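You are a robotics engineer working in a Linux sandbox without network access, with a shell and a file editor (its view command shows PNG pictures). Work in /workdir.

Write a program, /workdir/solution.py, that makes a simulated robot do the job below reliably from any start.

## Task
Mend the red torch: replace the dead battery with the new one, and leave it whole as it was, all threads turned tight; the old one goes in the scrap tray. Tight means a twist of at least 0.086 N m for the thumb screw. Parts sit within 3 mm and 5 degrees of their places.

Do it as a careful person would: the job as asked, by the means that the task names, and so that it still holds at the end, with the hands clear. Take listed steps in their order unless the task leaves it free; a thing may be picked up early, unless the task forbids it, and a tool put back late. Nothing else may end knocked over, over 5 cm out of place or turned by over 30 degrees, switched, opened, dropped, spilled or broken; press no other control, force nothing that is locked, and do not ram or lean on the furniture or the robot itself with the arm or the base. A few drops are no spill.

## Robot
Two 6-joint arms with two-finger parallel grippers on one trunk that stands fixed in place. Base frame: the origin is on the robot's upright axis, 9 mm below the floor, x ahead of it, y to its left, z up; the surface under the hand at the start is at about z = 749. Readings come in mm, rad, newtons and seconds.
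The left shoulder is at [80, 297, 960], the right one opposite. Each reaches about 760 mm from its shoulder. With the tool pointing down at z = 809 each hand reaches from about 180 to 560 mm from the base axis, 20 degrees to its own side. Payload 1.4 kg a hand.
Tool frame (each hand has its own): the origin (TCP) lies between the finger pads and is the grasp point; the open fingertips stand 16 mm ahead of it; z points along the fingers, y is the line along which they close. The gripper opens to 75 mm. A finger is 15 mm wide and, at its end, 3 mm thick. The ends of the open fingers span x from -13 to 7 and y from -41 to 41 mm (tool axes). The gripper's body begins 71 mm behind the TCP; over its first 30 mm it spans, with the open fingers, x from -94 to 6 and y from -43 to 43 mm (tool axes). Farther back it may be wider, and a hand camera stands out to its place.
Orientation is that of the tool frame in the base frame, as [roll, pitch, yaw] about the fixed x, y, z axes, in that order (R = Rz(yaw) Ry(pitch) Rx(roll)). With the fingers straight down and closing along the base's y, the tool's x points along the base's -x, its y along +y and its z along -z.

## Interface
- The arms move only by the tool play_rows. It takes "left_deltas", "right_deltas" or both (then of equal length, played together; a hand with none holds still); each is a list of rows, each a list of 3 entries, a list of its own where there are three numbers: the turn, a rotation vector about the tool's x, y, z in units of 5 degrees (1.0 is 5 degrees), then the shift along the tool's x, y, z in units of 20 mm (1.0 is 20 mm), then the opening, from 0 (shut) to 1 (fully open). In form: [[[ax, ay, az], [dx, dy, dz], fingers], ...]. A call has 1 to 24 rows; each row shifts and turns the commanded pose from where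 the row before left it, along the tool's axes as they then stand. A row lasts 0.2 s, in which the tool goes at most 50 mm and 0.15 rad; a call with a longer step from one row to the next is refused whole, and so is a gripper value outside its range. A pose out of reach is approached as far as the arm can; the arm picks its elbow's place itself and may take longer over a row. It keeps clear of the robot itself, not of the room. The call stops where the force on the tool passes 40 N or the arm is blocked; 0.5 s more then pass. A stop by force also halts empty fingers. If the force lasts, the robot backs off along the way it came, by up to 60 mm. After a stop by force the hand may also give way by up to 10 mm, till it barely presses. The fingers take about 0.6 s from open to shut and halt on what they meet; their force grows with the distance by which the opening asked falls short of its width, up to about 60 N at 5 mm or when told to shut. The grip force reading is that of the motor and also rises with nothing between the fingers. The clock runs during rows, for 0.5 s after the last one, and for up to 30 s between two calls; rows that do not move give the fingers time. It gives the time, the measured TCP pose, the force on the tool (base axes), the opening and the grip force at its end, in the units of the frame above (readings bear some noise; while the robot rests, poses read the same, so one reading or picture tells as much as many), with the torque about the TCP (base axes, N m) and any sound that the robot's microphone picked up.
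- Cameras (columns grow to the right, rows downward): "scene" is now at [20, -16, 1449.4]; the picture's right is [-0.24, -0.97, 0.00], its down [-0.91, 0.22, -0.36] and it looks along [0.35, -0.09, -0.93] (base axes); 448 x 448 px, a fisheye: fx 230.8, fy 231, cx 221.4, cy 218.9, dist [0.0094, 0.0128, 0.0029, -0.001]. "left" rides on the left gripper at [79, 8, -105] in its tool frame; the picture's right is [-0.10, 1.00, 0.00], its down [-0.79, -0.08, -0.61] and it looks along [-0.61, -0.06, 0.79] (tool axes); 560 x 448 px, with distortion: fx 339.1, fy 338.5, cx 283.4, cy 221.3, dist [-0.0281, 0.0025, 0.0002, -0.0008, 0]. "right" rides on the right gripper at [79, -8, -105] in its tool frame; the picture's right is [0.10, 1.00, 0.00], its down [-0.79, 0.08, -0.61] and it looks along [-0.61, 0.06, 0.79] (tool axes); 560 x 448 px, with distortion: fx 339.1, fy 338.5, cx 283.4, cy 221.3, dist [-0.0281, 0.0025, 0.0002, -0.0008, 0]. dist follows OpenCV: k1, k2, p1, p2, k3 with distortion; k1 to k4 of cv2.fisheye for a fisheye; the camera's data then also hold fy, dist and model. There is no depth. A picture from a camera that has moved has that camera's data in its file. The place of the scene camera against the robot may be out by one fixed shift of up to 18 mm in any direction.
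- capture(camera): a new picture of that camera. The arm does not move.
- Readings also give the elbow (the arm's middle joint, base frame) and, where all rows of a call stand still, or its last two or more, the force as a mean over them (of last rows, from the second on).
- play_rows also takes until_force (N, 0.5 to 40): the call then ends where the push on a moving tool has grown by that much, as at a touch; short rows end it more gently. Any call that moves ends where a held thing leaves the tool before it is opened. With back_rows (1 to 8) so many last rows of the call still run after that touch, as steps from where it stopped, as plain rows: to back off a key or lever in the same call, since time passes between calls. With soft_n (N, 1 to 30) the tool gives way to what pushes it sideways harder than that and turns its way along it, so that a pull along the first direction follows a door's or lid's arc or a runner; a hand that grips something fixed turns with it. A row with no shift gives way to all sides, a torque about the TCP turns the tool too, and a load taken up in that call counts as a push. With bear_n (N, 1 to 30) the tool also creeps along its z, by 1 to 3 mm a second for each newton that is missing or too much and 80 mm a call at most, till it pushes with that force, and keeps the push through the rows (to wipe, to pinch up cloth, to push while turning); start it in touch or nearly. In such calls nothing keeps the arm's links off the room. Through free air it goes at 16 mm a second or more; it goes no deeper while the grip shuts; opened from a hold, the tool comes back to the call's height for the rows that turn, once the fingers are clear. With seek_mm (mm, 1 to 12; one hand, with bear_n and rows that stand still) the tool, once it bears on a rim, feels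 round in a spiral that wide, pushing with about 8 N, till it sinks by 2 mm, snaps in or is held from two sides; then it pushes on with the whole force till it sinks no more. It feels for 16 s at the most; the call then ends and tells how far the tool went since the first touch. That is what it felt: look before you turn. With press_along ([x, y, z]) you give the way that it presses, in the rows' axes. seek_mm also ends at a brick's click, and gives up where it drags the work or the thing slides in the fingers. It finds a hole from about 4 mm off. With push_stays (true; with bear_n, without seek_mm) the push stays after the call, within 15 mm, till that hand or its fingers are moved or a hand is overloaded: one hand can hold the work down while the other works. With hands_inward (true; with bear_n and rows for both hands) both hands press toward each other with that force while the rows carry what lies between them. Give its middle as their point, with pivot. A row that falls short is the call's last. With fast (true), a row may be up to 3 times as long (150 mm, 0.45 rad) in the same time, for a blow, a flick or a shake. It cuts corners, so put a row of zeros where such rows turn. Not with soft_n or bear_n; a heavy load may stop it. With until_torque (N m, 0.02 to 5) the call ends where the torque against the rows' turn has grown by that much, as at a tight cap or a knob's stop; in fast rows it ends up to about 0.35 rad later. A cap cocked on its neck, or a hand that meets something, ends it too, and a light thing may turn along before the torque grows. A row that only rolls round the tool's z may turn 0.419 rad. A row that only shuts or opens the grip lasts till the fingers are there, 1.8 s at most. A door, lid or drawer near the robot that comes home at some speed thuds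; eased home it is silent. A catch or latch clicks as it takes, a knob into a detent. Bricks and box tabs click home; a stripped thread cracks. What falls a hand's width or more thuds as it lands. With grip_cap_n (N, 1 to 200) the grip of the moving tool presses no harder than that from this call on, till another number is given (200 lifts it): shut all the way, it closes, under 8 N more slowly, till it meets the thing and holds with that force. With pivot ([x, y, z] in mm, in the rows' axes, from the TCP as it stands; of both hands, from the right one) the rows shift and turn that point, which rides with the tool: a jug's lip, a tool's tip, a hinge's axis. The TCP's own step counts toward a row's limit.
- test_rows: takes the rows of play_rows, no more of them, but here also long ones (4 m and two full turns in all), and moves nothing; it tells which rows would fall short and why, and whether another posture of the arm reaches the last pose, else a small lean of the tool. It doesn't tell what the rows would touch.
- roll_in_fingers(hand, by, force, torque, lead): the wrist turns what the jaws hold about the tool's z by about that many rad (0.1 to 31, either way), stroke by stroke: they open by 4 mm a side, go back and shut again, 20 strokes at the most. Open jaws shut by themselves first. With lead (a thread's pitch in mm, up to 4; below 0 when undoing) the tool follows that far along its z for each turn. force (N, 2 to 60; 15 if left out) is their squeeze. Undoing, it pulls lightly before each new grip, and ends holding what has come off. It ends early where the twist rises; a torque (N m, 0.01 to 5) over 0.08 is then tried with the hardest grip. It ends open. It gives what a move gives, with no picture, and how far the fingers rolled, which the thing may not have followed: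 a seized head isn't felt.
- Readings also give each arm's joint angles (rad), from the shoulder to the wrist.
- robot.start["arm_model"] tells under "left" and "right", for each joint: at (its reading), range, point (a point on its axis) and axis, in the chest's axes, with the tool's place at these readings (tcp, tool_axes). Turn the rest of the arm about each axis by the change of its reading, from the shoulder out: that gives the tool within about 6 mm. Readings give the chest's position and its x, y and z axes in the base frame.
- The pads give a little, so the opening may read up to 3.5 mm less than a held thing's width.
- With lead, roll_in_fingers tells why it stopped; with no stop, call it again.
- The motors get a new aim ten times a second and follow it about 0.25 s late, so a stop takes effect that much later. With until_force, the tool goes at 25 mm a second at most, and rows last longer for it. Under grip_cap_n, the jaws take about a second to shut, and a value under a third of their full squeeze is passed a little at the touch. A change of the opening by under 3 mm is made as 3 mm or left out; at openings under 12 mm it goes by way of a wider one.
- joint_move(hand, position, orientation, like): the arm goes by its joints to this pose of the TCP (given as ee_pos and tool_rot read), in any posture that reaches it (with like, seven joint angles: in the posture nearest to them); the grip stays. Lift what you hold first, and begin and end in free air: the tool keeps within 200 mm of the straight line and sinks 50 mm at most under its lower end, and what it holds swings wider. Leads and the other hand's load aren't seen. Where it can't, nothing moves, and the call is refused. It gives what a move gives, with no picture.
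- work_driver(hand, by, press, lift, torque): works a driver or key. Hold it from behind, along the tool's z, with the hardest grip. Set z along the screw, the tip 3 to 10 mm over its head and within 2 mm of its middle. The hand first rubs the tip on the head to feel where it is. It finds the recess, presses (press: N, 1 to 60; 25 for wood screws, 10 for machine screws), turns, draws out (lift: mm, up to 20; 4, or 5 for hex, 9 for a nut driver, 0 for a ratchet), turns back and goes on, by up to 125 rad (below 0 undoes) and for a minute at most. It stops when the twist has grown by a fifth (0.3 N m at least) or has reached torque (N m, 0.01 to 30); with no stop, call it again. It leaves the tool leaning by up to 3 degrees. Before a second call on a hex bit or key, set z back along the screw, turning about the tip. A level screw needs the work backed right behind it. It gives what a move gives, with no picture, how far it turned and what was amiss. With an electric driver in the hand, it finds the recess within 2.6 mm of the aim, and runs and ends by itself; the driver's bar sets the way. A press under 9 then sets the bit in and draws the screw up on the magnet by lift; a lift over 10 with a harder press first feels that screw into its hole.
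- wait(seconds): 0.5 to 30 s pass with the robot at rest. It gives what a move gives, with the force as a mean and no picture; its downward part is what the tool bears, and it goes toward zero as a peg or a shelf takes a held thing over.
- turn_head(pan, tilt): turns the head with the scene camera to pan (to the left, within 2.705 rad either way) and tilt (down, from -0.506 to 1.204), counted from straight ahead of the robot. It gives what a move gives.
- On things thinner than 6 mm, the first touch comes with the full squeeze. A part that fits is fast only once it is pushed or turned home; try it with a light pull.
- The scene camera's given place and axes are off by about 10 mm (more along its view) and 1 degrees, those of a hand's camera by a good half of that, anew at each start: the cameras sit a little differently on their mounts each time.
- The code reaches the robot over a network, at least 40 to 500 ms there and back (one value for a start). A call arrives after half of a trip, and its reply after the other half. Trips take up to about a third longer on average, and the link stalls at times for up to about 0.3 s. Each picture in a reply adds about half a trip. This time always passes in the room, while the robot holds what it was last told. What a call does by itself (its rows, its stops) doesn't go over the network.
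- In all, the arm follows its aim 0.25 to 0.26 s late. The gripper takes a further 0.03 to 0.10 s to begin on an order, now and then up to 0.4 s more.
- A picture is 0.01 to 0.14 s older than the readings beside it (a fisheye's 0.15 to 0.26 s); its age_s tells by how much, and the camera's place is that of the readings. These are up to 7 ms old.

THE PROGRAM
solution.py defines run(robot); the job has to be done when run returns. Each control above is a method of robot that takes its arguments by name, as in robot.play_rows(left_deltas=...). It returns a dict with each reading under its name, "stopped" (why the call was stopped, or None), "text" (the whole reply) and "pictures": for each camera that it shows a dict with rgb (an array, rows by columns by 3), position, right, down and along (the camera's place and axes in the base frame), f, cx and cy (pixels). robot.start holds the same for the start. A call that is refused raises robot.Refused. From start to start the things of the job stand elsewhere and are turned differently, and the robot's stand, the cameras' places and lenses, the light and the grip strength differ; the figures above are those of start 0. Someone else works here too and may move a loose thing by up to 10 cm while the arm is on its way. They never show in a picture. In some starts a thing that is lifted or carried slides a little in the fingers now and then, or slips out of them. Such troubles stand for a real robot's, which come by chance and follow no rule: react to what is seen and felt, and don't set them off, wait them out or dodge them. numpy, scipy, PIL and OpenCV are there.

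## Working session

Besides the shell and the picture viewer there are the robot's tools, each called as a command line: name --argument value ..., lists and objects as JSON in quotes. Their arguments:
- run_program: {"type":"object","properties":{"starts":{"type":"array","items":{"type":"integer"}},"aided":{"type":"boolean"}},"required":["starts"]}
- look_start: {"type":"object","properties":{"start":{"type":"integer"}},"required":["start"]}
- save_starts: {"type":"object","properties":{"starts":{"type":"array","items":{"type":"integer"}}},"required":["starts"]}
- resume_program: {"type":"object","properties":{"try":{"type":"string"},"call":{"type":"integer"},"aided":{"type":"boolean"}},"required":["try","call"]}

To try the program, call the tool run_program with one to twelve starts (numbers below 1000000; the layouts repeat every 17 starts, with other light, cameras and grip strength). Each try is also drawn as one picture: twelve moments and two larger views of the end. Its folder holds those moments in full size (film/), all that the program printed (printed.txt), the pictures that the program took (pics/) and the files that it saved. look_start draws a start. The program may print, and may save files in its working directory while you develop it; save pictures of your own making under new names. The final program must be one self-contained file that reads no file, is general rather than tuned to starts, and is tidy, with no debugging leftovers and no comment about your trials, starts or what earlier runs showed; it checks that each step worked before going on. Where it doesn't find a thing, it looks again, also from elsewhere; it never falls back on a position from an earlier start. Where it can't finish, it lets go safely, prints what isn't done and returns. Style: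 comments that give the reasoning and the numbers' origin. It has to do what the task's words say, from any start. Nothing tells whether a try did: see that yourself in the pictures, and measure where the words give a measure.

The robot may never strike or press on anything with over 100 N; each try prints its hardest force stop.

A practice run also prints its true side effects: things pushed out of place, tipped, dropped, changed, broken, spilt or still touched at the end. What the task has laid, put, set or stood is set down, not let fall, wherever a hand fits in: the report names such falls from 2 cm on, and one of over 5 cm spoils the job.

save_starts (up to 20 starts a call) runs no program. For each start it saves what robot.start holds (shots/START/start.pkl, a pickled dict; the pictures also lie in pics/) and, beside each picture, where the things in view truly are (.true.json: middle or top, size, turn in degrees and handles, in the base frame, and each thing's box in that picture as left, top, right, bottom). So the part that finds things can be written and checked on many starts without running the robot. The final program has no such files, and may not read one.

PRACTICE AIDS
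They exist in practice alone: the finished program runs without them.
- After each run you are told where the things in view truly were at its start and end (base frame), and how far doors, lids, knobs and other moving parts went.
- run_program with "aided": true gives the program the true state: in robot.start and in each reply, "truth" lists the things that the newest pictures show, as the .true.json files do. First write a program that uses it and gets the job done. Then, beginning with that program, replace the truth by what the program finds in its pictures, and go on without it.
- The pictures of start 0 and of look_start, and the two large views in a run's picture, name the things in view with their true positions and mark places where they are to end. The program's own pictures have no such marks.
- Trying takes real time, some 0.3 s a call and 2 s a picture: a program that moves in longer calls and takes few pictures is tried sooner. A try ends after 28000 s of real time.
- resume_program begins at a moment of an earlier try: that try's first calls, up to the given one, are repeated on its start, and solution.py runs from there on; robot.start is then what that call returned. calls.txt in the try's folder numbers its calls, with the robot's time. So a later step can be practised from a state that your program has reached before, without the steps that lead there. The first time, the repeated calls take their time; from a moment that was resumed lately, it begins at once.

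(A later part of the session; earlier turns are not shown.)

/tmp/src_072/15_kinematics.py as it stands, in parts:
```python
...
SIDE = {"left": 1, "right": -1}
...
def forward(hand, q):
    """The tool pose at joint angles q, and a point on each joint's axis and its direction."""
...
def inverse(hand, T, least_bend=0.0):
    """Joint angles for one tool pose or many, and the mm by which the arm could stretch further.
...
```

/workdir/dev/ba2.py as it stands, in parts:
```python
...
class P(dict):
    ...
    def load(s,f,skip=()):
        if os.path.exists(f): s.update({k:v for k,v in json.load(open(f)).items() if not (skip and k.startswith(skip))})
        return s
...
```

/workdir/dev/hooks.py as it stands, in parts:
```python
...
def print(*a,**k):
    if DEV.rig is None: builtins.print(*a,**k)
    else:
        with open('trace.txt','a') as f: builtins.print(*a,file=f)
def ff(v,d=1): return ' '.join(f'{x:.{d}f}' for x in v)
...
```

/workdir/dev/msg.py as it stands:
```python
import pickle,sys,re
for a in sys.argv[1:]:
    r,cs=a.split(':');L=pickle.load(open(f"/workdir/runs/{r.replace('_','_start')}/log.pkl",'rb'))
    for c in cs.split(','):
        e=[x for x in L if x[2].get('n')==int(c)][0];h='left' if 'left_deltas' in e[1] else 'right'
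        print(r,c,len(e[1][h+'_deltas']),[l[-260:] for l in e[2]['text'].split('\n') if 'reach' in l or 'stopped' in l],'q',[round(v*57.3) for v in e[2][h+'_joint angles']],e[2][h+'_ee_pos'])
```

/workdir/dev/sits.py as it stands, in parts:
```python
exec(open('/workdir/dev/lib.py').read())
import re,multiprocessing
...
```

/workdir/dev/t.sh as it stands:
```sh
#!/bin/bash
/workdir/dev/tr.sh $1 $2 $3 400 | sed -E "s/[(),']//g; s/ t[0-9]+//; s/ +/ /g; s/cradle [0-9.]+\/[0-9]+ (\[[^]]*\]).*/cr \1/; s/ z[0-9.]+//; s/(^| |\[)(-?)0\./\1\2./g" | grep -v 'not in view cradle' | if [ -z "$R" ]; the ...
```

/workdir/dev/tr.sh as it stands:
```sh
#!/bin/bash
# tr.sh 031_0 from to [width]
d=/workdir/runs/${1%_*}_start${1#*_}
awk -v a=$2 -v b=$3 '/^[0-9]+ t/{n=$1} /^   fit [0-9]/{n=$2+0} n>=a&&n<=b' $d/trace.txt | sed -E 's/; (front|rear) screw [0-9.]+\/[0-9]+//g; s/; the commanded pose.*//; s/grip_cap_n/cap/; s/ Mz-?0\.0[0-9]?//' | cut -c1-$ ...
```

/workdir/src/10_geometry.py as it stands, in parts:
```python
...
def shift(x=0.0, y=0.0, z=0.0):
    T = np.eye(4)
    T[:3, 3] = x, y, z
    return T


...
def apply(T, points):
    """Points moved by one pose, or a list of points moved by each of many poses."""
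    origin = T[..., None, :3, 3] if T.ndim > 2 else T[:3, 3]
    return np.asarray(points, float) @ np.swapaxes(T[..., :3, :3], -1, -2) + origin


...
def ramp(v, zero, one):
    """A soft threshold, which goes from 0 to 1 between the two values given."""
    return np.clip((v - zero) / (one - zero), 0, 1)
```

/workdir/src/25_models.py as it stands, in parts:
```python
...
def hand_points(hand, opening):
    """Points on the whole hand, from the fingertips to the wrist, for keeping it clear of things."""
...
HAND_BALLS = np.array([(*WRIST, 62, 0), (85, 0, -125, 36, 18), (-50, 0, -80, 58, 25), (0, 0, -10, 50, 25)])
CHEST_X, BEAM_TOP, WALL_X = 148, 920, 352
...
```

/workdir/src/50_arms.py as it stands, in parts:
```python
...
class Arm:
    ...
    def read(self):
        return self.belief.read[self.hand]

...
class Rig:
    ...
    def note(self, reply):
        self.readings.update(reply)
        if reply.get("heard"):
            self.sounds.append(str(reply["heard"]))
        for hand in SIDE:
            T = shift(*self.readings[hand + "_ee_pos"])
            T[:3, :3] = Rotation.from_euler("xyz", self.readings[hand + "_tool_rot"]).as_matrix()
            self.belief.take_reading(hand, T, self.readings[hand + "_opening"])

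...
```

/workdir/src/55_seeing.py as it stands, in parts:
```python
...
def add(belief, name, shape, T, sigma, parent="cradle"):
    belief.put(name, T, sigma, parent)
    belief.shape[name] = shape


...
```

resume_program --try "runs/073_start303" --call 378 --aided true

```text
start 303: the program ran to its end; ended at 623 s after 49 calls; force stops 0; side effects: none; picture: runs/074_start303/film.png
truly, at the start (base frame, mm): new battery middle [679.0, -26.0, 757.0], turned 146.0 degrees; case cover middle [472.0, 124.0, 801.0], turned -42.0 degrees; grip clip middle [477.0, 183.0, 785.0], turned -42.0 degrees; thumb screw middle [387.0, 182.0, 800.0], turned -42.0 degrees; thumb screw middle [492.0, 86.0, 800.0], turned -42.0 degrees; scrap tray top [524.0, -111.0, 746.0], turned -42.0 degrees; brown mailer right lid wing middle [169.0, 495.0, 743.0], turned to 0.0 degrees (shut 90.0, open 0.0); brown mailer tuck flap middle [151.0, 616.0, 743.0], turned to -0.0 degrees (shut 90.0, open 0.0); brown mailer lid middle [98.0, 559.0, 743.0], turned to -0.0 degrees (shut 90.0, open 0.0); brown mailer back wall middle [44.0, 499.0, 743.0], turned to -0.0 degrees (shut 90.0, open 0.0); leaflet middle [268.0, 767.0, 874.0], turned -42.0 degrees; brown mailer right inner wall middle [124.0, 313.0, 743.0], turned to -0.0 degrees (shut 90.0, open 0.0); brown mailer left lid wing middle [28.0, 622.0, 743.0], turned to 0.0 degrees (shut 90.0, open 0.0); scrap tray middle [524.0, -111.0, 754.0], turned -42.0 degrees; brown mailer middle [-12.0, 437.0, 743.0], turned -42.0 degrees; torch body middle [472.0, 124.0, 779.0], turned -42.0 degrees
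truly, at the end (base frame, mm): new battery middle [443.0, 130.0, 780.0], turned -43.0 degrees; side lamp middle [302.0, 269.0, 746.0], turned -27.0 degrees; case cover middle [341.0, 40.0, 761.0], turned -42.0 degrees; battery keeper middle [410.0, 160.0, 800.0], turned -42.0 degrees; grip clip middle [347.0, 99.0, 753.0], turned -42.0 degrees; dead battery middle [526.0, -111.0, 761.0], turned -42.0 degrees; scrap tray top [524.0, -111.0, 746.0], turned -42.0 degrees; torch body middle [477.0, 119.0, 779.0], turned -42.0 degrees; leaflet middle [703.0, 267.0, 874.0], turned -29.0 degrees; scrap tray middle [524.0, -111.0, 754.0], turned -42.0 degrees
truly, parts that move: brown mailer right lid wing turns from 90 (shut) to 0 (open) degrees: 0 at the start, 0 to 0 on the way, 0 at the end; brown mailer tuck flap turns from 90 (shut) to 0 (open) degrees: -0 at the start, -0 to -0 on the way, -0 at the end; brown mailer lid turns from 90 (shut) to 0 (open) degrees: -0 at the start, -0 to -0 on the way, -0 at the end; brown mailer back wall turns from 90 (shut) to 0 (open) degrees: -0 at the start, -0 to -0 on the way, -0 at the end; brown mailer right inner wall turns from 90 (shut) to 0 (open) degrees: -0 at the start, -0 to -0 on the way, -0 at the end; brown mailer left lid wing turns from 90 (shut) to 0 (open) degrees: 0 at the start, 0 to 0 on the way, 0 at the end; brown mailer left back ear turns from 90 (shut) to 0 (open) degrees: 0 at the start, 0 to 0 on the way, 0 at the end; brown mailer front wall turns from 90 (shut) to 0 (open) degrees: 0 at the start, 0 to 0 on the way, 0 at the end
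```

resume_program --try "runs/073_start316" --call 360 --aided true

```text
start 316: the program ran to its end; ended at 570 s after 61 calls; force stops 0; side effects: none; picture: runs/075_start316/film.png
truly, at the start (base frame, mm): new battery middle [633.0, -301.0, 762.0], turned -145.0 degrees; case cover middle [451.0, -87.0, 806.0], turned -84.0 degrees; grip clip middle [495.0, -46.0, 790.0], turned -84.0 degrees; thumb screw middle [426.0, 13.0, 805.0], turned -84.0 degrees; scrap tray top [333.0, -297.0, 751.0], turned -84.0 degrees; brown mailer right outer wall middle [311.0, 355.0, 748.0], turned to -0.0 degrees (shut 90.0, open 0.0); scrap tray middle [333.0, -297.0, 759.0], turned -84.0 degrees; brown mailer middle [299.0, 469.0, 748.0], turned -84.0 degrees; brown mailer right wall top middle [314.0, 320.0, 748.0], turned to -0.0 degrees (shut 90.0, open 0.0); brown mailer right front ear middle [228.0, 359.0, 748.0], turned to -0.0 degrees (shut 90.0, open 0.0); brown mailer right back ear middle [391.0, 376.0, 748.0], turned to 0.0 degrees (shut 90.0, open 0.0); brown mailer front wall middle [217.0, 460.0, 748.0], turned to 0.0 degrees (shut 90.0, open 0.0); brown mailer right inner wall middle [318.0, 286.0, 748.0], turned to -0.0 degrees (shut 90.0, open 0.0); brown mailer back wall middle [382.0, 478.0, 748.0], turned to -0.0 degrees (shut 90.0, open 0.0); torch body middle [451.0, -87.0, 784.0], turned -84.0 degrees; brown mailer right lid wing middle [472.0, 392.0, 748.0], turned to 0.0 degrees (shut 90.0, open 0.0)
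truly, at the end (base frame, mm): new battery middle [433.0, -57.0, 785.0], turned -84.0 degrees; case cover middle [321.0, 90.0, 766.0], turned 52.0 degrees; battery keeper middle [445.0, 94.0, 752.0], turned -129.0 degrees; grip clip middle [262.0, 92.0, 758.0], turned 51.0 degrees; dead battery middle [333.0, -300.0, 766.0], turned -84.0 degrees; scrap tray top [333.0, -297.0, 751.0], turned -84.0 degrees; torch body middle [451.0, -89.0, 784.0], turned -84.0 degrees; scrap tray middle [333.0, -297.0, 759.0], turned -84.0 degrees; leaflet middle [694.0, 6.0, 880.0], turned -89.0 degrees; brown mailer right outer wall middle [311.0, 355.0, 748.0], turned to -0.0 degrees (shut 90.0, open 0.0)
truly, parts that move: brown mailer right outer wall turns from 90 (shut) to 0 (open) degrees: -0 at the start, -0 to -0 on the way, -0 at the end; brown mailer right wall top turns from 90 (shut) to 0 (open) degrees: -0 at the start, -0 to -0 on the way, -0 at the end; brown mailer right front ear turns from 90 (shut) to 0 (open) degrees: -0 at the start, -0 to -0 on the way, -0 at the end; brown mailer right back ear turns from 90 (shut) to 0 (open) degrees: 0 at the start, 0 to 0 on the way, 0 at the end; brown mailer front wall turns from 90 (shut) to 0 (open) degrees: 0 at the start, 0 to 0 on the way, 0 at the end; brown mailer right inner wall turns from 90 (shut) to 0 (open) degrees: -0 at the start, -0 to -0 on the way, -0 at the end; brown mailer back wall turns from 90 (shut) to 0 (open) degrees: -0 at the start, -0 to -0 on the way, -0 at the end; brown mailer right lid wing turns from 90 (shut) to 0 (open) degrees: 0 at the start, 0 to 0 on the way, 0 at the end
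```

resume_program --try "runs/073_start316" --call 408 --aided true

```text
start 316: the program ran to its end; ended at 621 s after 60 calls; force stops 0; side effects: none; picture: runs/076_start316/film.png
truly, at the start (base frame, mm): new battery middle [633.0, -301.0, 762.0], turned -145.0 degrees; case cover middle [451.0, -87.0, 806.0], turned -84.0 degrees; grip clip middle [495.0, -46.0, 790.0], turned -84.0 degrees; thumb screw middle [426.0, 13.0, 805.0], turned -84.0 degrees; scrap tray top [333.0, -297.0, 751.0], turned -84.0 degrees; brown mailer right outer wall middle [311.0, 355.0, 748.0], turned to -0.0 degrees (shut 90.0, open 0.0); scrap tray middle [333.0, -297.0, 759.0], turned -84.0 degrees; brown mailer middle [299.0, 469.0, 748.0], turned -84.0 degrees; brown mailer right wall top middle [314.0, 320.0, 748.0], turned to -0.0 degrees (shut 90.0, open 0.0); brown mailer right front ear middle [228.0, 359.0, 748.0], turned to -0.0 degrees (shut 90.0, open 0.0); brown mailer right back ear middle [391.0, 376.0, 748.0], turned to 0.0 degrees (shut 90.0, open 0.0); brown mailer front wall middle [217.0, 460.0, 748.0], turned to 0.0 degrees (shut 90.0, open 0.0); brown mailer right inner wall middle [318.0, 286.0, 748.0], turned to -0.0 degrees (shut 90.0, open 0.0); brown mailer back wall middle [382.0, 478.0, 748.0], turned to -0.0 degrees (shut 90.0, open 0.0); torch body middle [451.0, -87.0, 784.0], turned -84.0 degrees; brown mailer right lid wing middle [472.0, 392.0, 748.0], turned to 0.0 degrees (shut 90.0, open 0.0)
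truly, at the end (base frame, mm): new battery middle [433.0, -56.0, 785.0], turned -85.0 degrees; case cover middle [321.0, 90.0, 766.0], turned 52.0 degrees; battery keeper middle [445.0, 94.0, 752.0], turned -129.0 degrees; grip clip middle [262.0, 92.0, 758.0], turned 51.0 degrees; dead battery middle [333.0, -300.0, 766.0], turned -84.0 degrees; scrap tray top [333.0, -297.0, 751.0], turned -84.0 degrees; torch body middle [451.0, -87.0, 784.0], turned -84.0 degrees; scrap tray middle [333.0, -297.0, 759.0], turned -84.0 degrees; leaflet middle [694.0, 6.0, 880.0], turned -89.0 degrees; brown mailer right outer wall middle [311.0, 355.0, 748.0], turned to -0.0 degrees (shut 90.0, open 0.0)
truly, parts that move: brown mailer right outer wall turns from 90 (shut) to 0 (open) degrees: -0 at the start, -0 to -0 on the way, -0 at the end; brown mailer right wall top turns from 90 (shut) to 0 (open) degrees: -0 at the start, -0 to -0 on the way, -0 at the end; brown mailer right front ear turns from 90 (shut) to 0 (open) degrees: -0 at the start, -0 to -0 on the way, -0 at the end; brown mailer right back ear turns from 90 (shut) to 0 (open) degrees: 0 at the start, 0 to 0 on the way, 0 at the end; brown mailer front wall turns from 90 (shut) to 0 (open) degrees: 0 at the start, 0 to 0 on the way, 0 at the end; brown mailer right inner wall turns from 90 (shut) to 0 (open) degrees: -0 at the start, -0 to -0 on the way, -0 at the end; brown mailer back wall turns from 90 (shut) to 0 (open) degrees: -0 at the start, -0 to -0 on the way, -0 at the end; brown mailer right lid wing turns from 90 (shut) to 0 (open) degrees: 0 at the start, 0 to 0 on the way, 0 at the end
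```

resume_program --try "runs/073_start313" --call 242 --aided true

```text
start 313: the program ran to its end; ended at 603 s after 58 calls; force stops 0; side effects: none; picture: runs/077_start313/film.png
truly, at the start (base frame, mm): new battery middle [569.0, -100.0, 764.0], turned -81.0 degrees; case cover middle [427.0, 72.0, 808.0], turned -45.0 degrees; grip clip middle [436.0, 131.0, 792.0], turned -45.0 degrees; thumb screw middle [345.0, 134.0, 807.0], turned -45.0 degrees; thumb screw middle [445.0, 33.0, 807.0], turned -45.0 degrees; scrap tray top [465.0, -166.0, 753.0], turned -45.0 degrees; scrap tray middle [465.0, -166.0, 761.0], turned -45.0 degrees; brown mailer right lid wing middle [145.0, 459.0, 750.0], turned to 0.0 degrees (shut 90.0, open 0.0); torch body middle [427.0, 72.0, 786.0], turned -45.0 degrees; brown mailer tuck flap middle [134.0, 582.0, 750.0], turned to -0.0 degrees (shut 90.0, open 0.0); leaflet middle [260.0, 726.0, 881.0], turned -45.0 degrees; brown mailer lid middle [79.0, 527.0, 750.0], turned to -0.0 degrees (shut 90.0, open 0.0); brown mailer back wall middle [21.0, 470.0, 750.0], turned to -0.0 degrees (shut 90.0, open 0.0); brown mailer left lid wing middle [12.0, 595.0, 750.0], turned to 0.0 degrees (shut 90.0, open 0.0); brown mailer middle [-38.0, 412.0, 750.0], turned -45.0 degrees; brown mailer left back ear middle [-52.0, 542.0, 750.0], turned to 0.0 degrees (shut 90.0, open 0.0)
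truly, at the end (base frame, mm): new battery middle [569.0, -100.0, 764.0], turned -81.0 degrees; side lamp middle [286.0, 211.0, 753.0], turned -45.0 degrees; case cover middle [335.0, -18.0, 768.0], turned -46.0 degrees; battery keeper middle [383.0, 338.0, 754.0], turned -60.0 degrees; grip clip middle [345.0, 39.0, 760.0], turned -46.0 degrees; thumb screw middle [320.0, 296.0, 775.0], turned -109.0 degrees; thumb screw middle [354.0, 259.0, 775.0], turned -54.0 degrees; dead battery middle [460.0, -167.0, 768.0], turned 134.0 degrees; scrap tray top [465.0, -166.0, 753.0], turned -45.0 degrees; scrap tray middle [465.0, -166.0, 761.0], turned -45.0 degrees; torch body middle [427.0, 72.0, 786.0], turned -46.0 degrees; brown mailer tuck flap middle [134.0, 582.0, 750.0], turned to -0.0 degrees (shut 90.0, open 0.0); brown mailer lid middle [79.0, 527.0, 750.0], turned to -0.0 degrees (shut 90.0, open 0.0); leaflet middle [260.0, 726.0, 881.0], turned -45.0 degrees; leaflet middle [616.0, 268.0, 881.0], turned -57.0 degrees; brown mailer back wall middle [21.0, 470.0, 750.0], turned to -0.0 degrees (shut 90.0, open 0.0)
truly, parts that move: brown mailer right lid wing turns from 90 (shut) to 0 (open) degrees: 0 at the start, 0 to 0 on the way, 0 at the end; brown mailer tuck flap turns from 90 (shut) to 0 (open) degrees: -0 at the start, -0 to -0 on the way, -0 at the end; brown mailer lid turns from 90 (shut) to 0 (open) degrees: -0 at the start, -0 to -0 on the way, -0 at the end; brown mailer back wall turns from 90 (shut) to 0 (open) degrees: -0 at the start, -0 to -0 on the way, -0 at the end; brown mailer left lid wing turns from 90 (shut) to 0 (open) degrees: 0 at the start, 0 to 0 on the way, 0 at the end; brown mailer left back ear turns from 90 (shut)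 to 0 (open) degrees: 0 at the start, 0 to 0 on the way, 0 at the end; brown mailer front wall turns from 90 (shut) to 0 (open) degrees: 0 at the start, 0 to 0 on the way, 0 at the end; brown mailer right inner wall turns from 90 (shut) to 0 (open) degrees: -0 at the start, -0 to -0 on the way, -0 at the end
274 the right arm is out of reach
```

resume_program --try "runs/073_start313" --call 287 --aided true

```text
start 313: the program ran to its end; ended at 646 s after 38 calls; force stops 0; side effects: none; picture: runs/078_start313/film.png
truly, at the start (base frame, mm): new battery middle [569.0, -100.0, 764.0], turned -81.0 degrees; case cover middle [427.0, 72.0, 808.0], turned -45.0 degrees; grip clip middle [436.0, 131.0, 792.0], turned -45.0 degrees; thumb screw middle [345.0, 134.0, 807.0], turned -45.0 degrees; thumb screw middle [445.0, 33.0, 807.0], turned -45.0 degrees; scrap tray top [465.0, -166.0, 753.0], turned -45.0 degrees; scrap tray middle [465.0, -166.0, 761.0], turned -45.0 degrees; brown mailer right lid wing middle [145.0, 459.0, 750.0], turned to 0.0 degrees (shut 90.0, open 0.0); torch body middle [427.0, 72.0, 786.0], turned -45.0 degrees; brown mailer tuck flap middle [134.0, 582.0, 750.0], turned to -0.0 degrees (shut 90.0, open 0.0); leaflet middle [260.0, 726.0, 881.0], turned -45.0 degrees; brown mailer lid middle [79.0, 527.0, 750.0], turned to -0.0 degrees (shut 90.0, open 0.0); brown mailer back wall middle [21.0, 470.0, 750.0], turned to -0.0 degrees (shut 90.0, open 0.0); brown mailer left lid wing middle [12.0, 595.0, 750.0], turned to 0.0 degrees (shut 90.0, open 0.0); brown mailer middle [-38.0, 412.0, 750.0], turned -45.0 degrees; brown mailer left back ear middle [-52.0, 542.0, 750.0], turned to 0.0 degrees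 (shut 90.0, open 0.0)
truly, at the end (base frame, mm): new battery middle [569.0, -100.0, 764.0], turned -81.0 degrees; side lamp middle [286.0, 211.0, 753.0], turned -45.0 degrees; case cover middle [335.0, -18.0, 768.0], turned -46.0 degrees; battery keeper middle [383.0, 338.0, 754.0], turned -60.0 degrees; grip clip middle [345.0, 39.0, 760.0], turned -46.0 degrees; dead battery middle [464.0, -169.0, 768.0], turned -46.0 degrees; scrap tray top [465.0, -166.0, 753.0], turned -45.0 degrees; scrap tray middle [465.0, -166.0, 761.0], turned -45.0 degrees; torch body middle [427.0, 72.0, 786.0], turned -46.0 degrees
truly, parts that move: brown mailer right lid wing turns from 90 (shut) to 0 (open) degrees: 0 at the start, 0 to 0 on the way, 0 at the end; brown mailer tuck flap turns from 90 (shut) to 0 (open) degrees: -0 at the start, -0 to -0 on the way, -0 at the end; brown mailer lid turns from 90 (shut) to 0 (open) degrees: -0 at the start, -0 to -0 on the way, -0 at the end; brown mailer back wall turns from 90 (shut) to 0 (open) degrees: -0 at the start, -0 to -0 on the way, -0 at the end; brown mailer left lid wing turns from 90 (shut) to 0 (open) degrees: 0 at the start, 0 to 0 on the way, 0 at the end; brown mailer left back ear turns from 90 (shut) to 0 (open) degrees: 0 at the start, 0 to 0 on the way, 0 at the end; brown mailer front wall turns from 90 (shut) to 0 (open) degrees: 0 at the start, 0 to 0 on the way, 0 at the end; brown mailer right inner wall turns from 90 (shut) to 0 (open) degrees: -0 at the start, -0 to -0 on the way, -0 at the end
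295 the right arm is out of reach
```

```bash
cd /workdir; python3 dev/msg.py 077_313:273 078_313:294; dev/t.sh 077_313 243 300 150 | grep "plan\|spot\|Trying\|> at\|^27[0-4]"; cat > /tmp/v.py <<'E'
exec(open('/workdir/dev/lib.py').read())
import re
# where the robot has said that the arm would meet its body, against the model's margin at the read pose
ok=[];bad=[]
for d in glob.glob('/workdir/runs/0[4567]*/log.pkl'):
    for n,k,o in pickle.load(open(d,'rb')):
        for h in SIDE:
            if h+'_deltas' in k:
                T=shift(*o[h+'_ee_pos']);T[:3,:3]=Rotation.from_euler('xyz',o[h+'_tool_rot']).as_matrix()
                x,y,z=apply(T,HAND_BALLS[:,:3]).T;g=x-CHEST_X-HAND_BALLS[:,4]*ramp(z,BEAM_TOP+50,BEAM_TOP)-HAND_BALLS[:,3]
                X=apply(T,hand_points(h,round(o[h+'_opening'])));m=X[X[:,0].argmin()]
                P=forward(h,inverse(h,T)[0])[1]
                r=(g.min(),g.argmin(),m,h[0],d.split('/')[3].replace('start',''),o['n'],P[2],P[3])
                if "robot's body" in o['text']: bad.append(r)
                elif g.min()<0: ok.append(r)
for r in bad: print('bad',round(r[0]),r[1],ff(r[2],0),*r[3:6],'elbow',ff(r[6],0),'w',ff(r[7],0))
ok.sort(key=lambda r:r[0]);seen=set()
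for r in ok:
    if r[4] not in seen and len(seen)<8: seen.add(r[4]);print('ok',round(r[0]),r[1],ff(r[2],0),*r[3:6])
E
python3 /tmp/v.py
```

```text
077_313 273 2 ["right hand out of reach, approached as far as the arm can: row 2 (row 2: the arm would meet the robot's body; short by 6.0 mm and 0.0 rad)"] q [62, 35, 0, 112, 0, 63, -38] [227.8, 128.5, 791.4]
078_313 294 2 ["right hand out of reach, approached as far as the arm can: row 2 (row 2: the arm would meet the robot's body; short by 9.0 mm and 0.0 rad)"] q [71, 59, 0, 54, 65, 89, -23] [226.5, 137.1, 815.3]
 spot dead battery .50 [-56 -40 45 30 l90]
 spot dead battery .86 [-36 -71 33 -1 l34]
 > plan dead battery right 0 0 0 10 10 38 -184 -92 120
 spot dead battery .62 [-66 -101 40 75 l89]
 spot dead battery .96 [-27 -1 31 1 l7]
 > plan dead battery left 0 0 0 0 0 44 -180 -90 -30
 > plan dead battery right 180 40 0 0 0 6 197 -126 -180
271 R2 tip[-184.1 -88.3 39.5] push[-.4 .4 -.8] o74.5 g0 
273 R2 tip[-184.9 -88.0 26.4] push[-1.8 1.8 -3.4] o74.5 g0 
274 Rjoint_move tip[-185.3 -87.7 27.4] push[.1 -.1 -.1] o74.5 g0 
Trying to put the dead battery in the scrap tray: the right arm is out of reach.
 > at play < drive < follow < move < settle < reach_for < fetch < scrap
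 > plan dead battery right 180 20 24 0 10 18 197 -126 -180
bad 18 0 184 181 882 r 070_1 249 elbow 143 -59 1080 w 210 137 936
bad 20 0 185 180 883 r 070_1 296 elbow 144 -59 1081 w 212 137 937
bad -13 1 161 216 843 l 063_14 314 elbow 105 289 1223 w 266 247 1034
bad -47 1 119 290 960 l 063_14 317 elbow 69 298 1224 w 272 262 1079
bad -12 2 152 234 863 l 063_3 290 elbow 83 291 1224 w 246 232 1041
bad -15 2 149 239 868 l 063_3 293 elbow 77 294 1224 w 244 233 1045
bad -15 2 149 239 868 l 063_3 296 elbow 78 293 1224 w 245 231 1045
bad -14 2 150 239 868 l 063_3 299 elbow 79 293 1224 w 246 233 1044
bad 0 1 181 86 870 r 070_184 449 elbow 177 -158 1167 w 247 -73 940
bad -15 1 163 61 848 r 070_184 451 elbow 173 -163 1172 w 238 -85 941
bad -18 1 160 54 837 r 070_184 458 elbow 176 -160 1169 w 238 -86 935
bad -1 1 180 86 870 r 070_184 475 elbow 176 -158 1167 w 246 -74 940
bad -20 1 158 51 850 r 070_184 477 elbow 170 -169 1176 w 235 -92 945
bad 0 1 180 85 869 r 070_184 503 elbow 177 -159 1167 w 246 -74 940
bad -3 1 177 83 876 r 070_184 505 elbow 169 -167 1176 w 243 -75 953
bad -24 1 165 127 854 l 073_313 263 elbow 104 248 1220 w 215 117 1035
bad -4 2 163 222 867 r 073_313 286 elbow 143 -69 1097 w 227 164 1051
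bad -7 2 160 223 872 r 073_313 294 elbow 142 -67 1096 w 224 168 1057
bad -111 0 55 299 1088 l 063_0 185 elbow -165 371 1024 w 49 303 1139
bad -98 1 71 337 1012 l 063_0 188 elbow -108 345 1139 w 131 281 1188
bad -2 2 155 142 890 r 077_313 273 elbow 140 -149 1177 w 227 15 1006
bad -7 2 160 224 873 r 078_313 294 elbow 141 -67 1096 w 223 168 1058
ok -202 3 -46 -222 981 l 058_5 39
ok -173 3 -13 -162 962 l 058_11 41
ok -112 0 53 300 1105 l 063_0 186
ok -63 1 99 37 1087 r 070_8 6
ok -62 1 100 37 1086 r 072_8 6
ok -62 1 100 33 1083 r 064_110 6
ok -61 1 102 35 1087 r 049_8 4
ok -60 1 102 35 1088 r 047_8 4
```

```bash
cd /workdir && ls && wc -l src/* && grep -n "sits" dev/dry.py && grep -n "def sits" -A32 src/*.py
```

```text
dev
old
pics
runs
shots
solution.py
src
start0
   119 src/10_geometry.py
    67 src/15_kinematics.py
   107 src/20_shapes.py
   157 src/25_models.py
   301 src/30_pictures.py
   196 src/40_belief.py
   309 src/50_arms.py
   255 src/55_seeing.py
   157 src/60_planning.py
   208 src/70_handling.py
   171 src/80_screws.py
   145 src/85_opening.py
   141 src/87_closing.py
   104 src/88_recovery.py
    71 src/90_job.py
  2508 total
40:see=lambda *a:None;watch=see;sits=lambda arm,name,seat,*a:arm.belief.put(name,seat,SEATED,arm.belief.parent[name]) or True
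src/87_closing.py:5:def sits(arm, name, within=2.0):
src/87_closing.py-6-    """Looks whether a part is on its seat, and well inside the 3 mm and 5 degrees that are allowed."""
src/87_closing.py-7-    belief, seat = arm.belief, PARTS[name].seat
src/87_closing.py-8-    jolted(belief)
src/87_closing.py-9-    belief.loosen(name, spread(1, 1))
src/87_closing.py-10-    picture = see(arm)
src/87_closing.py-11-
src/87_closing.py-12-    def share(guess, doubt, enough=np.inf):
src/87_closing.py-13-        belief.put(name, guess, spread(doubt, doubt), "body")
src/87_closing.py-14-        return belief.fit(picture, [name], enough)
src/87_closing.py-15-
src/87_closing.py-16-    # A free fit can drift along the line of sight, so it has to be clearly better than the seat itself.
src/87_closing.py-17-    guesses = (seat, 0.3, 0.07), (seat, 1.2, 0), (belief.value[name], 1.2, 0)
src/87_closing.py-18-    _, guess, doubt = ranked((share(guess, doubt) + favour, guess, doubt) for guess, doubt, favour in guesses)[0]
src/87_closing.py-19-    found = share(guess, doubt, 0.5) >= 0.5
src/87_closing.py-20-    miss = off_seat(belief, name)
src/87_closing.py-21-    dev_say("off seat", name, found, miss)  #DEV
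src/87_closing.py-22-    return found and norm(miss[:3]) < within and norm(miss[3:]) < 1.8 * within
src/87_closing.py-23-
src/87_closing.py-24-
src/87_closing.py-25-def bring_in(rig, name, unseat, rim, ahead=0.0):
src/87_closing.py-26-    """Fetches a part, from the torch itself if it sits badly there, and starts it into its seat."""
src/87_closing.py-27-    seat = shift(ahead) @ PARTS[name].seat
src/87_closing.py-28-    fitting = Fitting(fetch(rig, name, [rig.belief.pose("body") @ seat], 8, unseat).arm, "body", seat)
src/87_closing.py-29-    fitting.enter(rim)
src/87_closing.py-30-    return fitting
src/87_closing.py-31-
src/87_closing.py-32-
src/87_closing.py-33-def lay_in(rig, name, unseat, rim, within=2.0):
src/87_closing.py-34-    """Puts a part on its seat, where it can catch from the height 'rim' down. Returns the arm that did it."""
src/87_closing.py-35-    fitting = bring_in(rig, name, unseat, rim)
src/87_closing.py-36-    arm = fitting.arm
src/87_closing.py-37-    fitting.sink(-2, within + 2)
```

```bash
cd /workdir && cat src/88_recovery.py src/90_job.py
```

```text
# ---------------------------------------------------------------------------------------------
# When something has gone wrong
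# ---------------------------------------------------------------------------------------------

def carrier(name):
    return "cover" if name in (*SCREWS, "clip") else "body"


def empty_hand(arm):
    """Leaves a held part where it is if that is its seat, or else sets it down at a safe place."""
    rig, belief, name = arm.rig, arm.belief, arm.held
    if name == "body":
        let_go(arm, "cradle", spread(2, 2))
    elif norm(off_seat(belief, name)[:3]) < 8:
        let_go(arm, carrier(name), spread(1, 1))
    elif name in SCREWS:
        Knob(rig, name).insert("block", BLOCK_TOP)
    else:
        belief.load[arm.hand] = PARTS[name].weight
        arm.press(raised(arm.pose, 15), 0 * UP)
        watch(arm)
        places, cost = free_places(rig, name, [])
        places = places @ as_it_lies(name, belief.pose(name))[1]
        tools = places @ inv(belief.value[name])
        cost += norm((tools - arm.pose)[:, :3, 3]) / 100 + 10 * ramp(arm.room(tools), 8, -20)
        set_down(arm, places[cost.argmin()])


def set_right(rig, name):
    """Gets a fallen part to lie flat on the bench, a quarter turn at a time."""
    for _ in range(5):
        if lies_flat(rig.belief.pose(name)) or name == "dead battery" and in_tray(rig.belief, name):
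            return
        move = fetch(rig, name)
        set_down(move.arm, move.goal)
        dev_true(name.split()[0])  #DEV
    raise Trouble(f"the {name} doesn't lie flat")


def reseat_torch(rig, within):
    """Puts the torch back in its cradle if it has slid forward by more than 'within'."""
    belief, arm, part = rig.belief, rig.left, PARTS["body"]
    waist = (part.grip[0], 0, part.grip[1])
    for _ in range(3):
        slid = belief.pose("body")[0, 3]
        dev_say("slid", slid)  #DEV
        if slid < within:
            return
        go(arm, raised(over(arm, waist), 60), FULL_OPENING)
        see(arm)
        arm.settle(raised(over(arm, waist), 40), 2)
        T = over(arm, waist)
        arm.settle(T, 1.5)
        grasp = inv(belief.pose("body")) @ T
        take_hold(Move(arm, grasp, grasp, None, part, FULL_OPENING), "body")
        fitting, lift = Fitting(arm, "cradle", shift(0, 0, SPLIT)), 16 if slid > 20 else 4
        for T in (raised(T, lift), fitting.tool(lift, 3), fitting.tool(2, 3)):
            arm.press(T, 0 * UP)
        arm.press(fitting.tool(2), np.array([-3.0, 0, 0]))
        arm.press(fitting.tool(-4), np.array([-2.0, 0, 0]))
        let_go(arm, "cradle", spread(2, 2))
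        see(arm, True)
        jolted(belief)
    raise Trouble("the torch doesn't go back into its cradle")


def free_hands(rig):
    """Sets down what the hands hold, notes what they have lost, and lifts them off the work."""
    belief = rig.belief
    for arm in rig.arms:
        if arm.held and holding(arm):
            empty_hand(arm)
        elif arm.held:
            rig.lost.add(arm.held)
            belief.attach(arm.held, "cradle", LYING)
            arm.held, belief.load[arm.hand] = None, 0.0
        if "body" in belief.shape and arm.pose[2, 3] < 130:
            arm.grip(max(arm.jaws, min(arm.opening + 8, FULL_OPENING)))
            arm.move(raised(arm.pose, 50))
        arm.relax()


def recover(rig):
    """Gets to a state from which a step can begin anew: the hands empty, the torch in its cradle,
    and each loose part found and the right way up."""
    belief = rig.belief
    free_hands(rig)
    for name in sorted(rig.lost):
        if name == "body":
            see(rig.left, True)
        else:
            find(rig, name, PARTS[name].shape, belief.pose(name), True)
            if norm(off_seat(belief, name)) < 8:  # it has dropped in, and may stick there
                belief.attach(name, carrier(name), spread(1, 1))
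        dev_true(name.split()[0], "body")  #DEV
        rig.lost.remove(name)
    if "body" in belief.shape:
        # A torch that has to be put back first is rid of all that has fallen onto it.
        slid = belief.pose("body")[0, 3] > 8
        for name in PARTS:
            loose = name != "body" and belief.parent.get(name) == "cradle"
            if loose and (slid or as_it_lies(name, belief.pose(name))[2]):
                set_right(rig, name)
        reseat_torch(rig, 8)
# ---------------------------------------------------------------------------------------------
# The job
# ---------------------------------------------------------------------------------------------

def prepare(rig):
    belief = rig.belief
    if "body" not in belief.shape:
        find_torch(rig)
    survey(rig)
    if belief.sigma("block", "cradle")[:2].max() > 1:  # no picture has shown its edges
        find(rig, "block", BLOCK, belief.pose("block"))
    # Both are sought first on the lens's side of the cradle; the block takes up the other side.
    for name, shape, around in (("tray", TRAY, shift(190, -60, 0)), ("new battery", BATTERY, shift(170, 60, 0))):
        if name not in belief.shape:
            find(rig, name, shape, around)


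STEPS = [
    ("find the torch, the tray and the new battery", prepare),
    *((f"take the {name} out", remove_screw, name) for name in SCREWS),
    ("lift the cover off", put_aside, "cover", unseat_cover),
    ("take the side lamp out", put_aside, "lamp", unseat_lamp),
    ("take the battery's keeper off", put_aside, "keeper", unseat_keeper),
    ("put the dead battery in the scrap tray", scrap, "dead battery"),
    ("fit the new battery", fit_battery, "new battery"),
    ("snap the keeper on", fit_keeper, "keeper"),
    ("put the side lamp back", lay_in, "lamp", unseat_lamp, PEG),
    ("put the cover back", lay_in, "cover", unseat_cover, 13),
    ("snap the handle's clip on", fit_clip, "clip"),
    *((f"put the {name} back", fit_screw, name) for name in SCREWS),
    *((f"tighten the {name}", tighten_screw, name) for name in SCREWS),
    ("leave the torch in its cradle as it lay", reseat_torch, 2.5),
]


def withdraw(rig):
    free_hands(rig)
    if "body" in rig.belief.shape:
        for arm in rig.arms:
            rest(arm)


def attempt(rig, what, step, *arguments, remedy=recover):
    """Tries a step up to eight times. A fit that breaks down on a poor picture counts as a failed try."""
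    for tries in range(8):
        try:
            if tries:
                remedy(rig)
            step(rig, *arguments)
            return True
        except (Trouble, ValueError, cv2.error) as trouble:
            print(f"Trying to {what}: {trouble}.")
            dev_trouble(trouble, tries)  #DEV
    return False


def work(rig, steps):
    """Does the steps in their order. Returns those that are left undone."""
    for k, step in enumerate(steps):
        if not attempt(rig, *step):
            return [what for what, *_ in steps[k:]]
        dev_step(step[0])  #DEV
    return []


def run(robot):
    rig = Rig(robot)
    undone = work(rig, STEPS)
    if not attempt(rig, "take the hands away", withdraw, remedy=free_hands):
        undone.append("take the hands away")
    print(f"Not done: {'; '.join(undone)}." if undone else "The torch is mended.")
```

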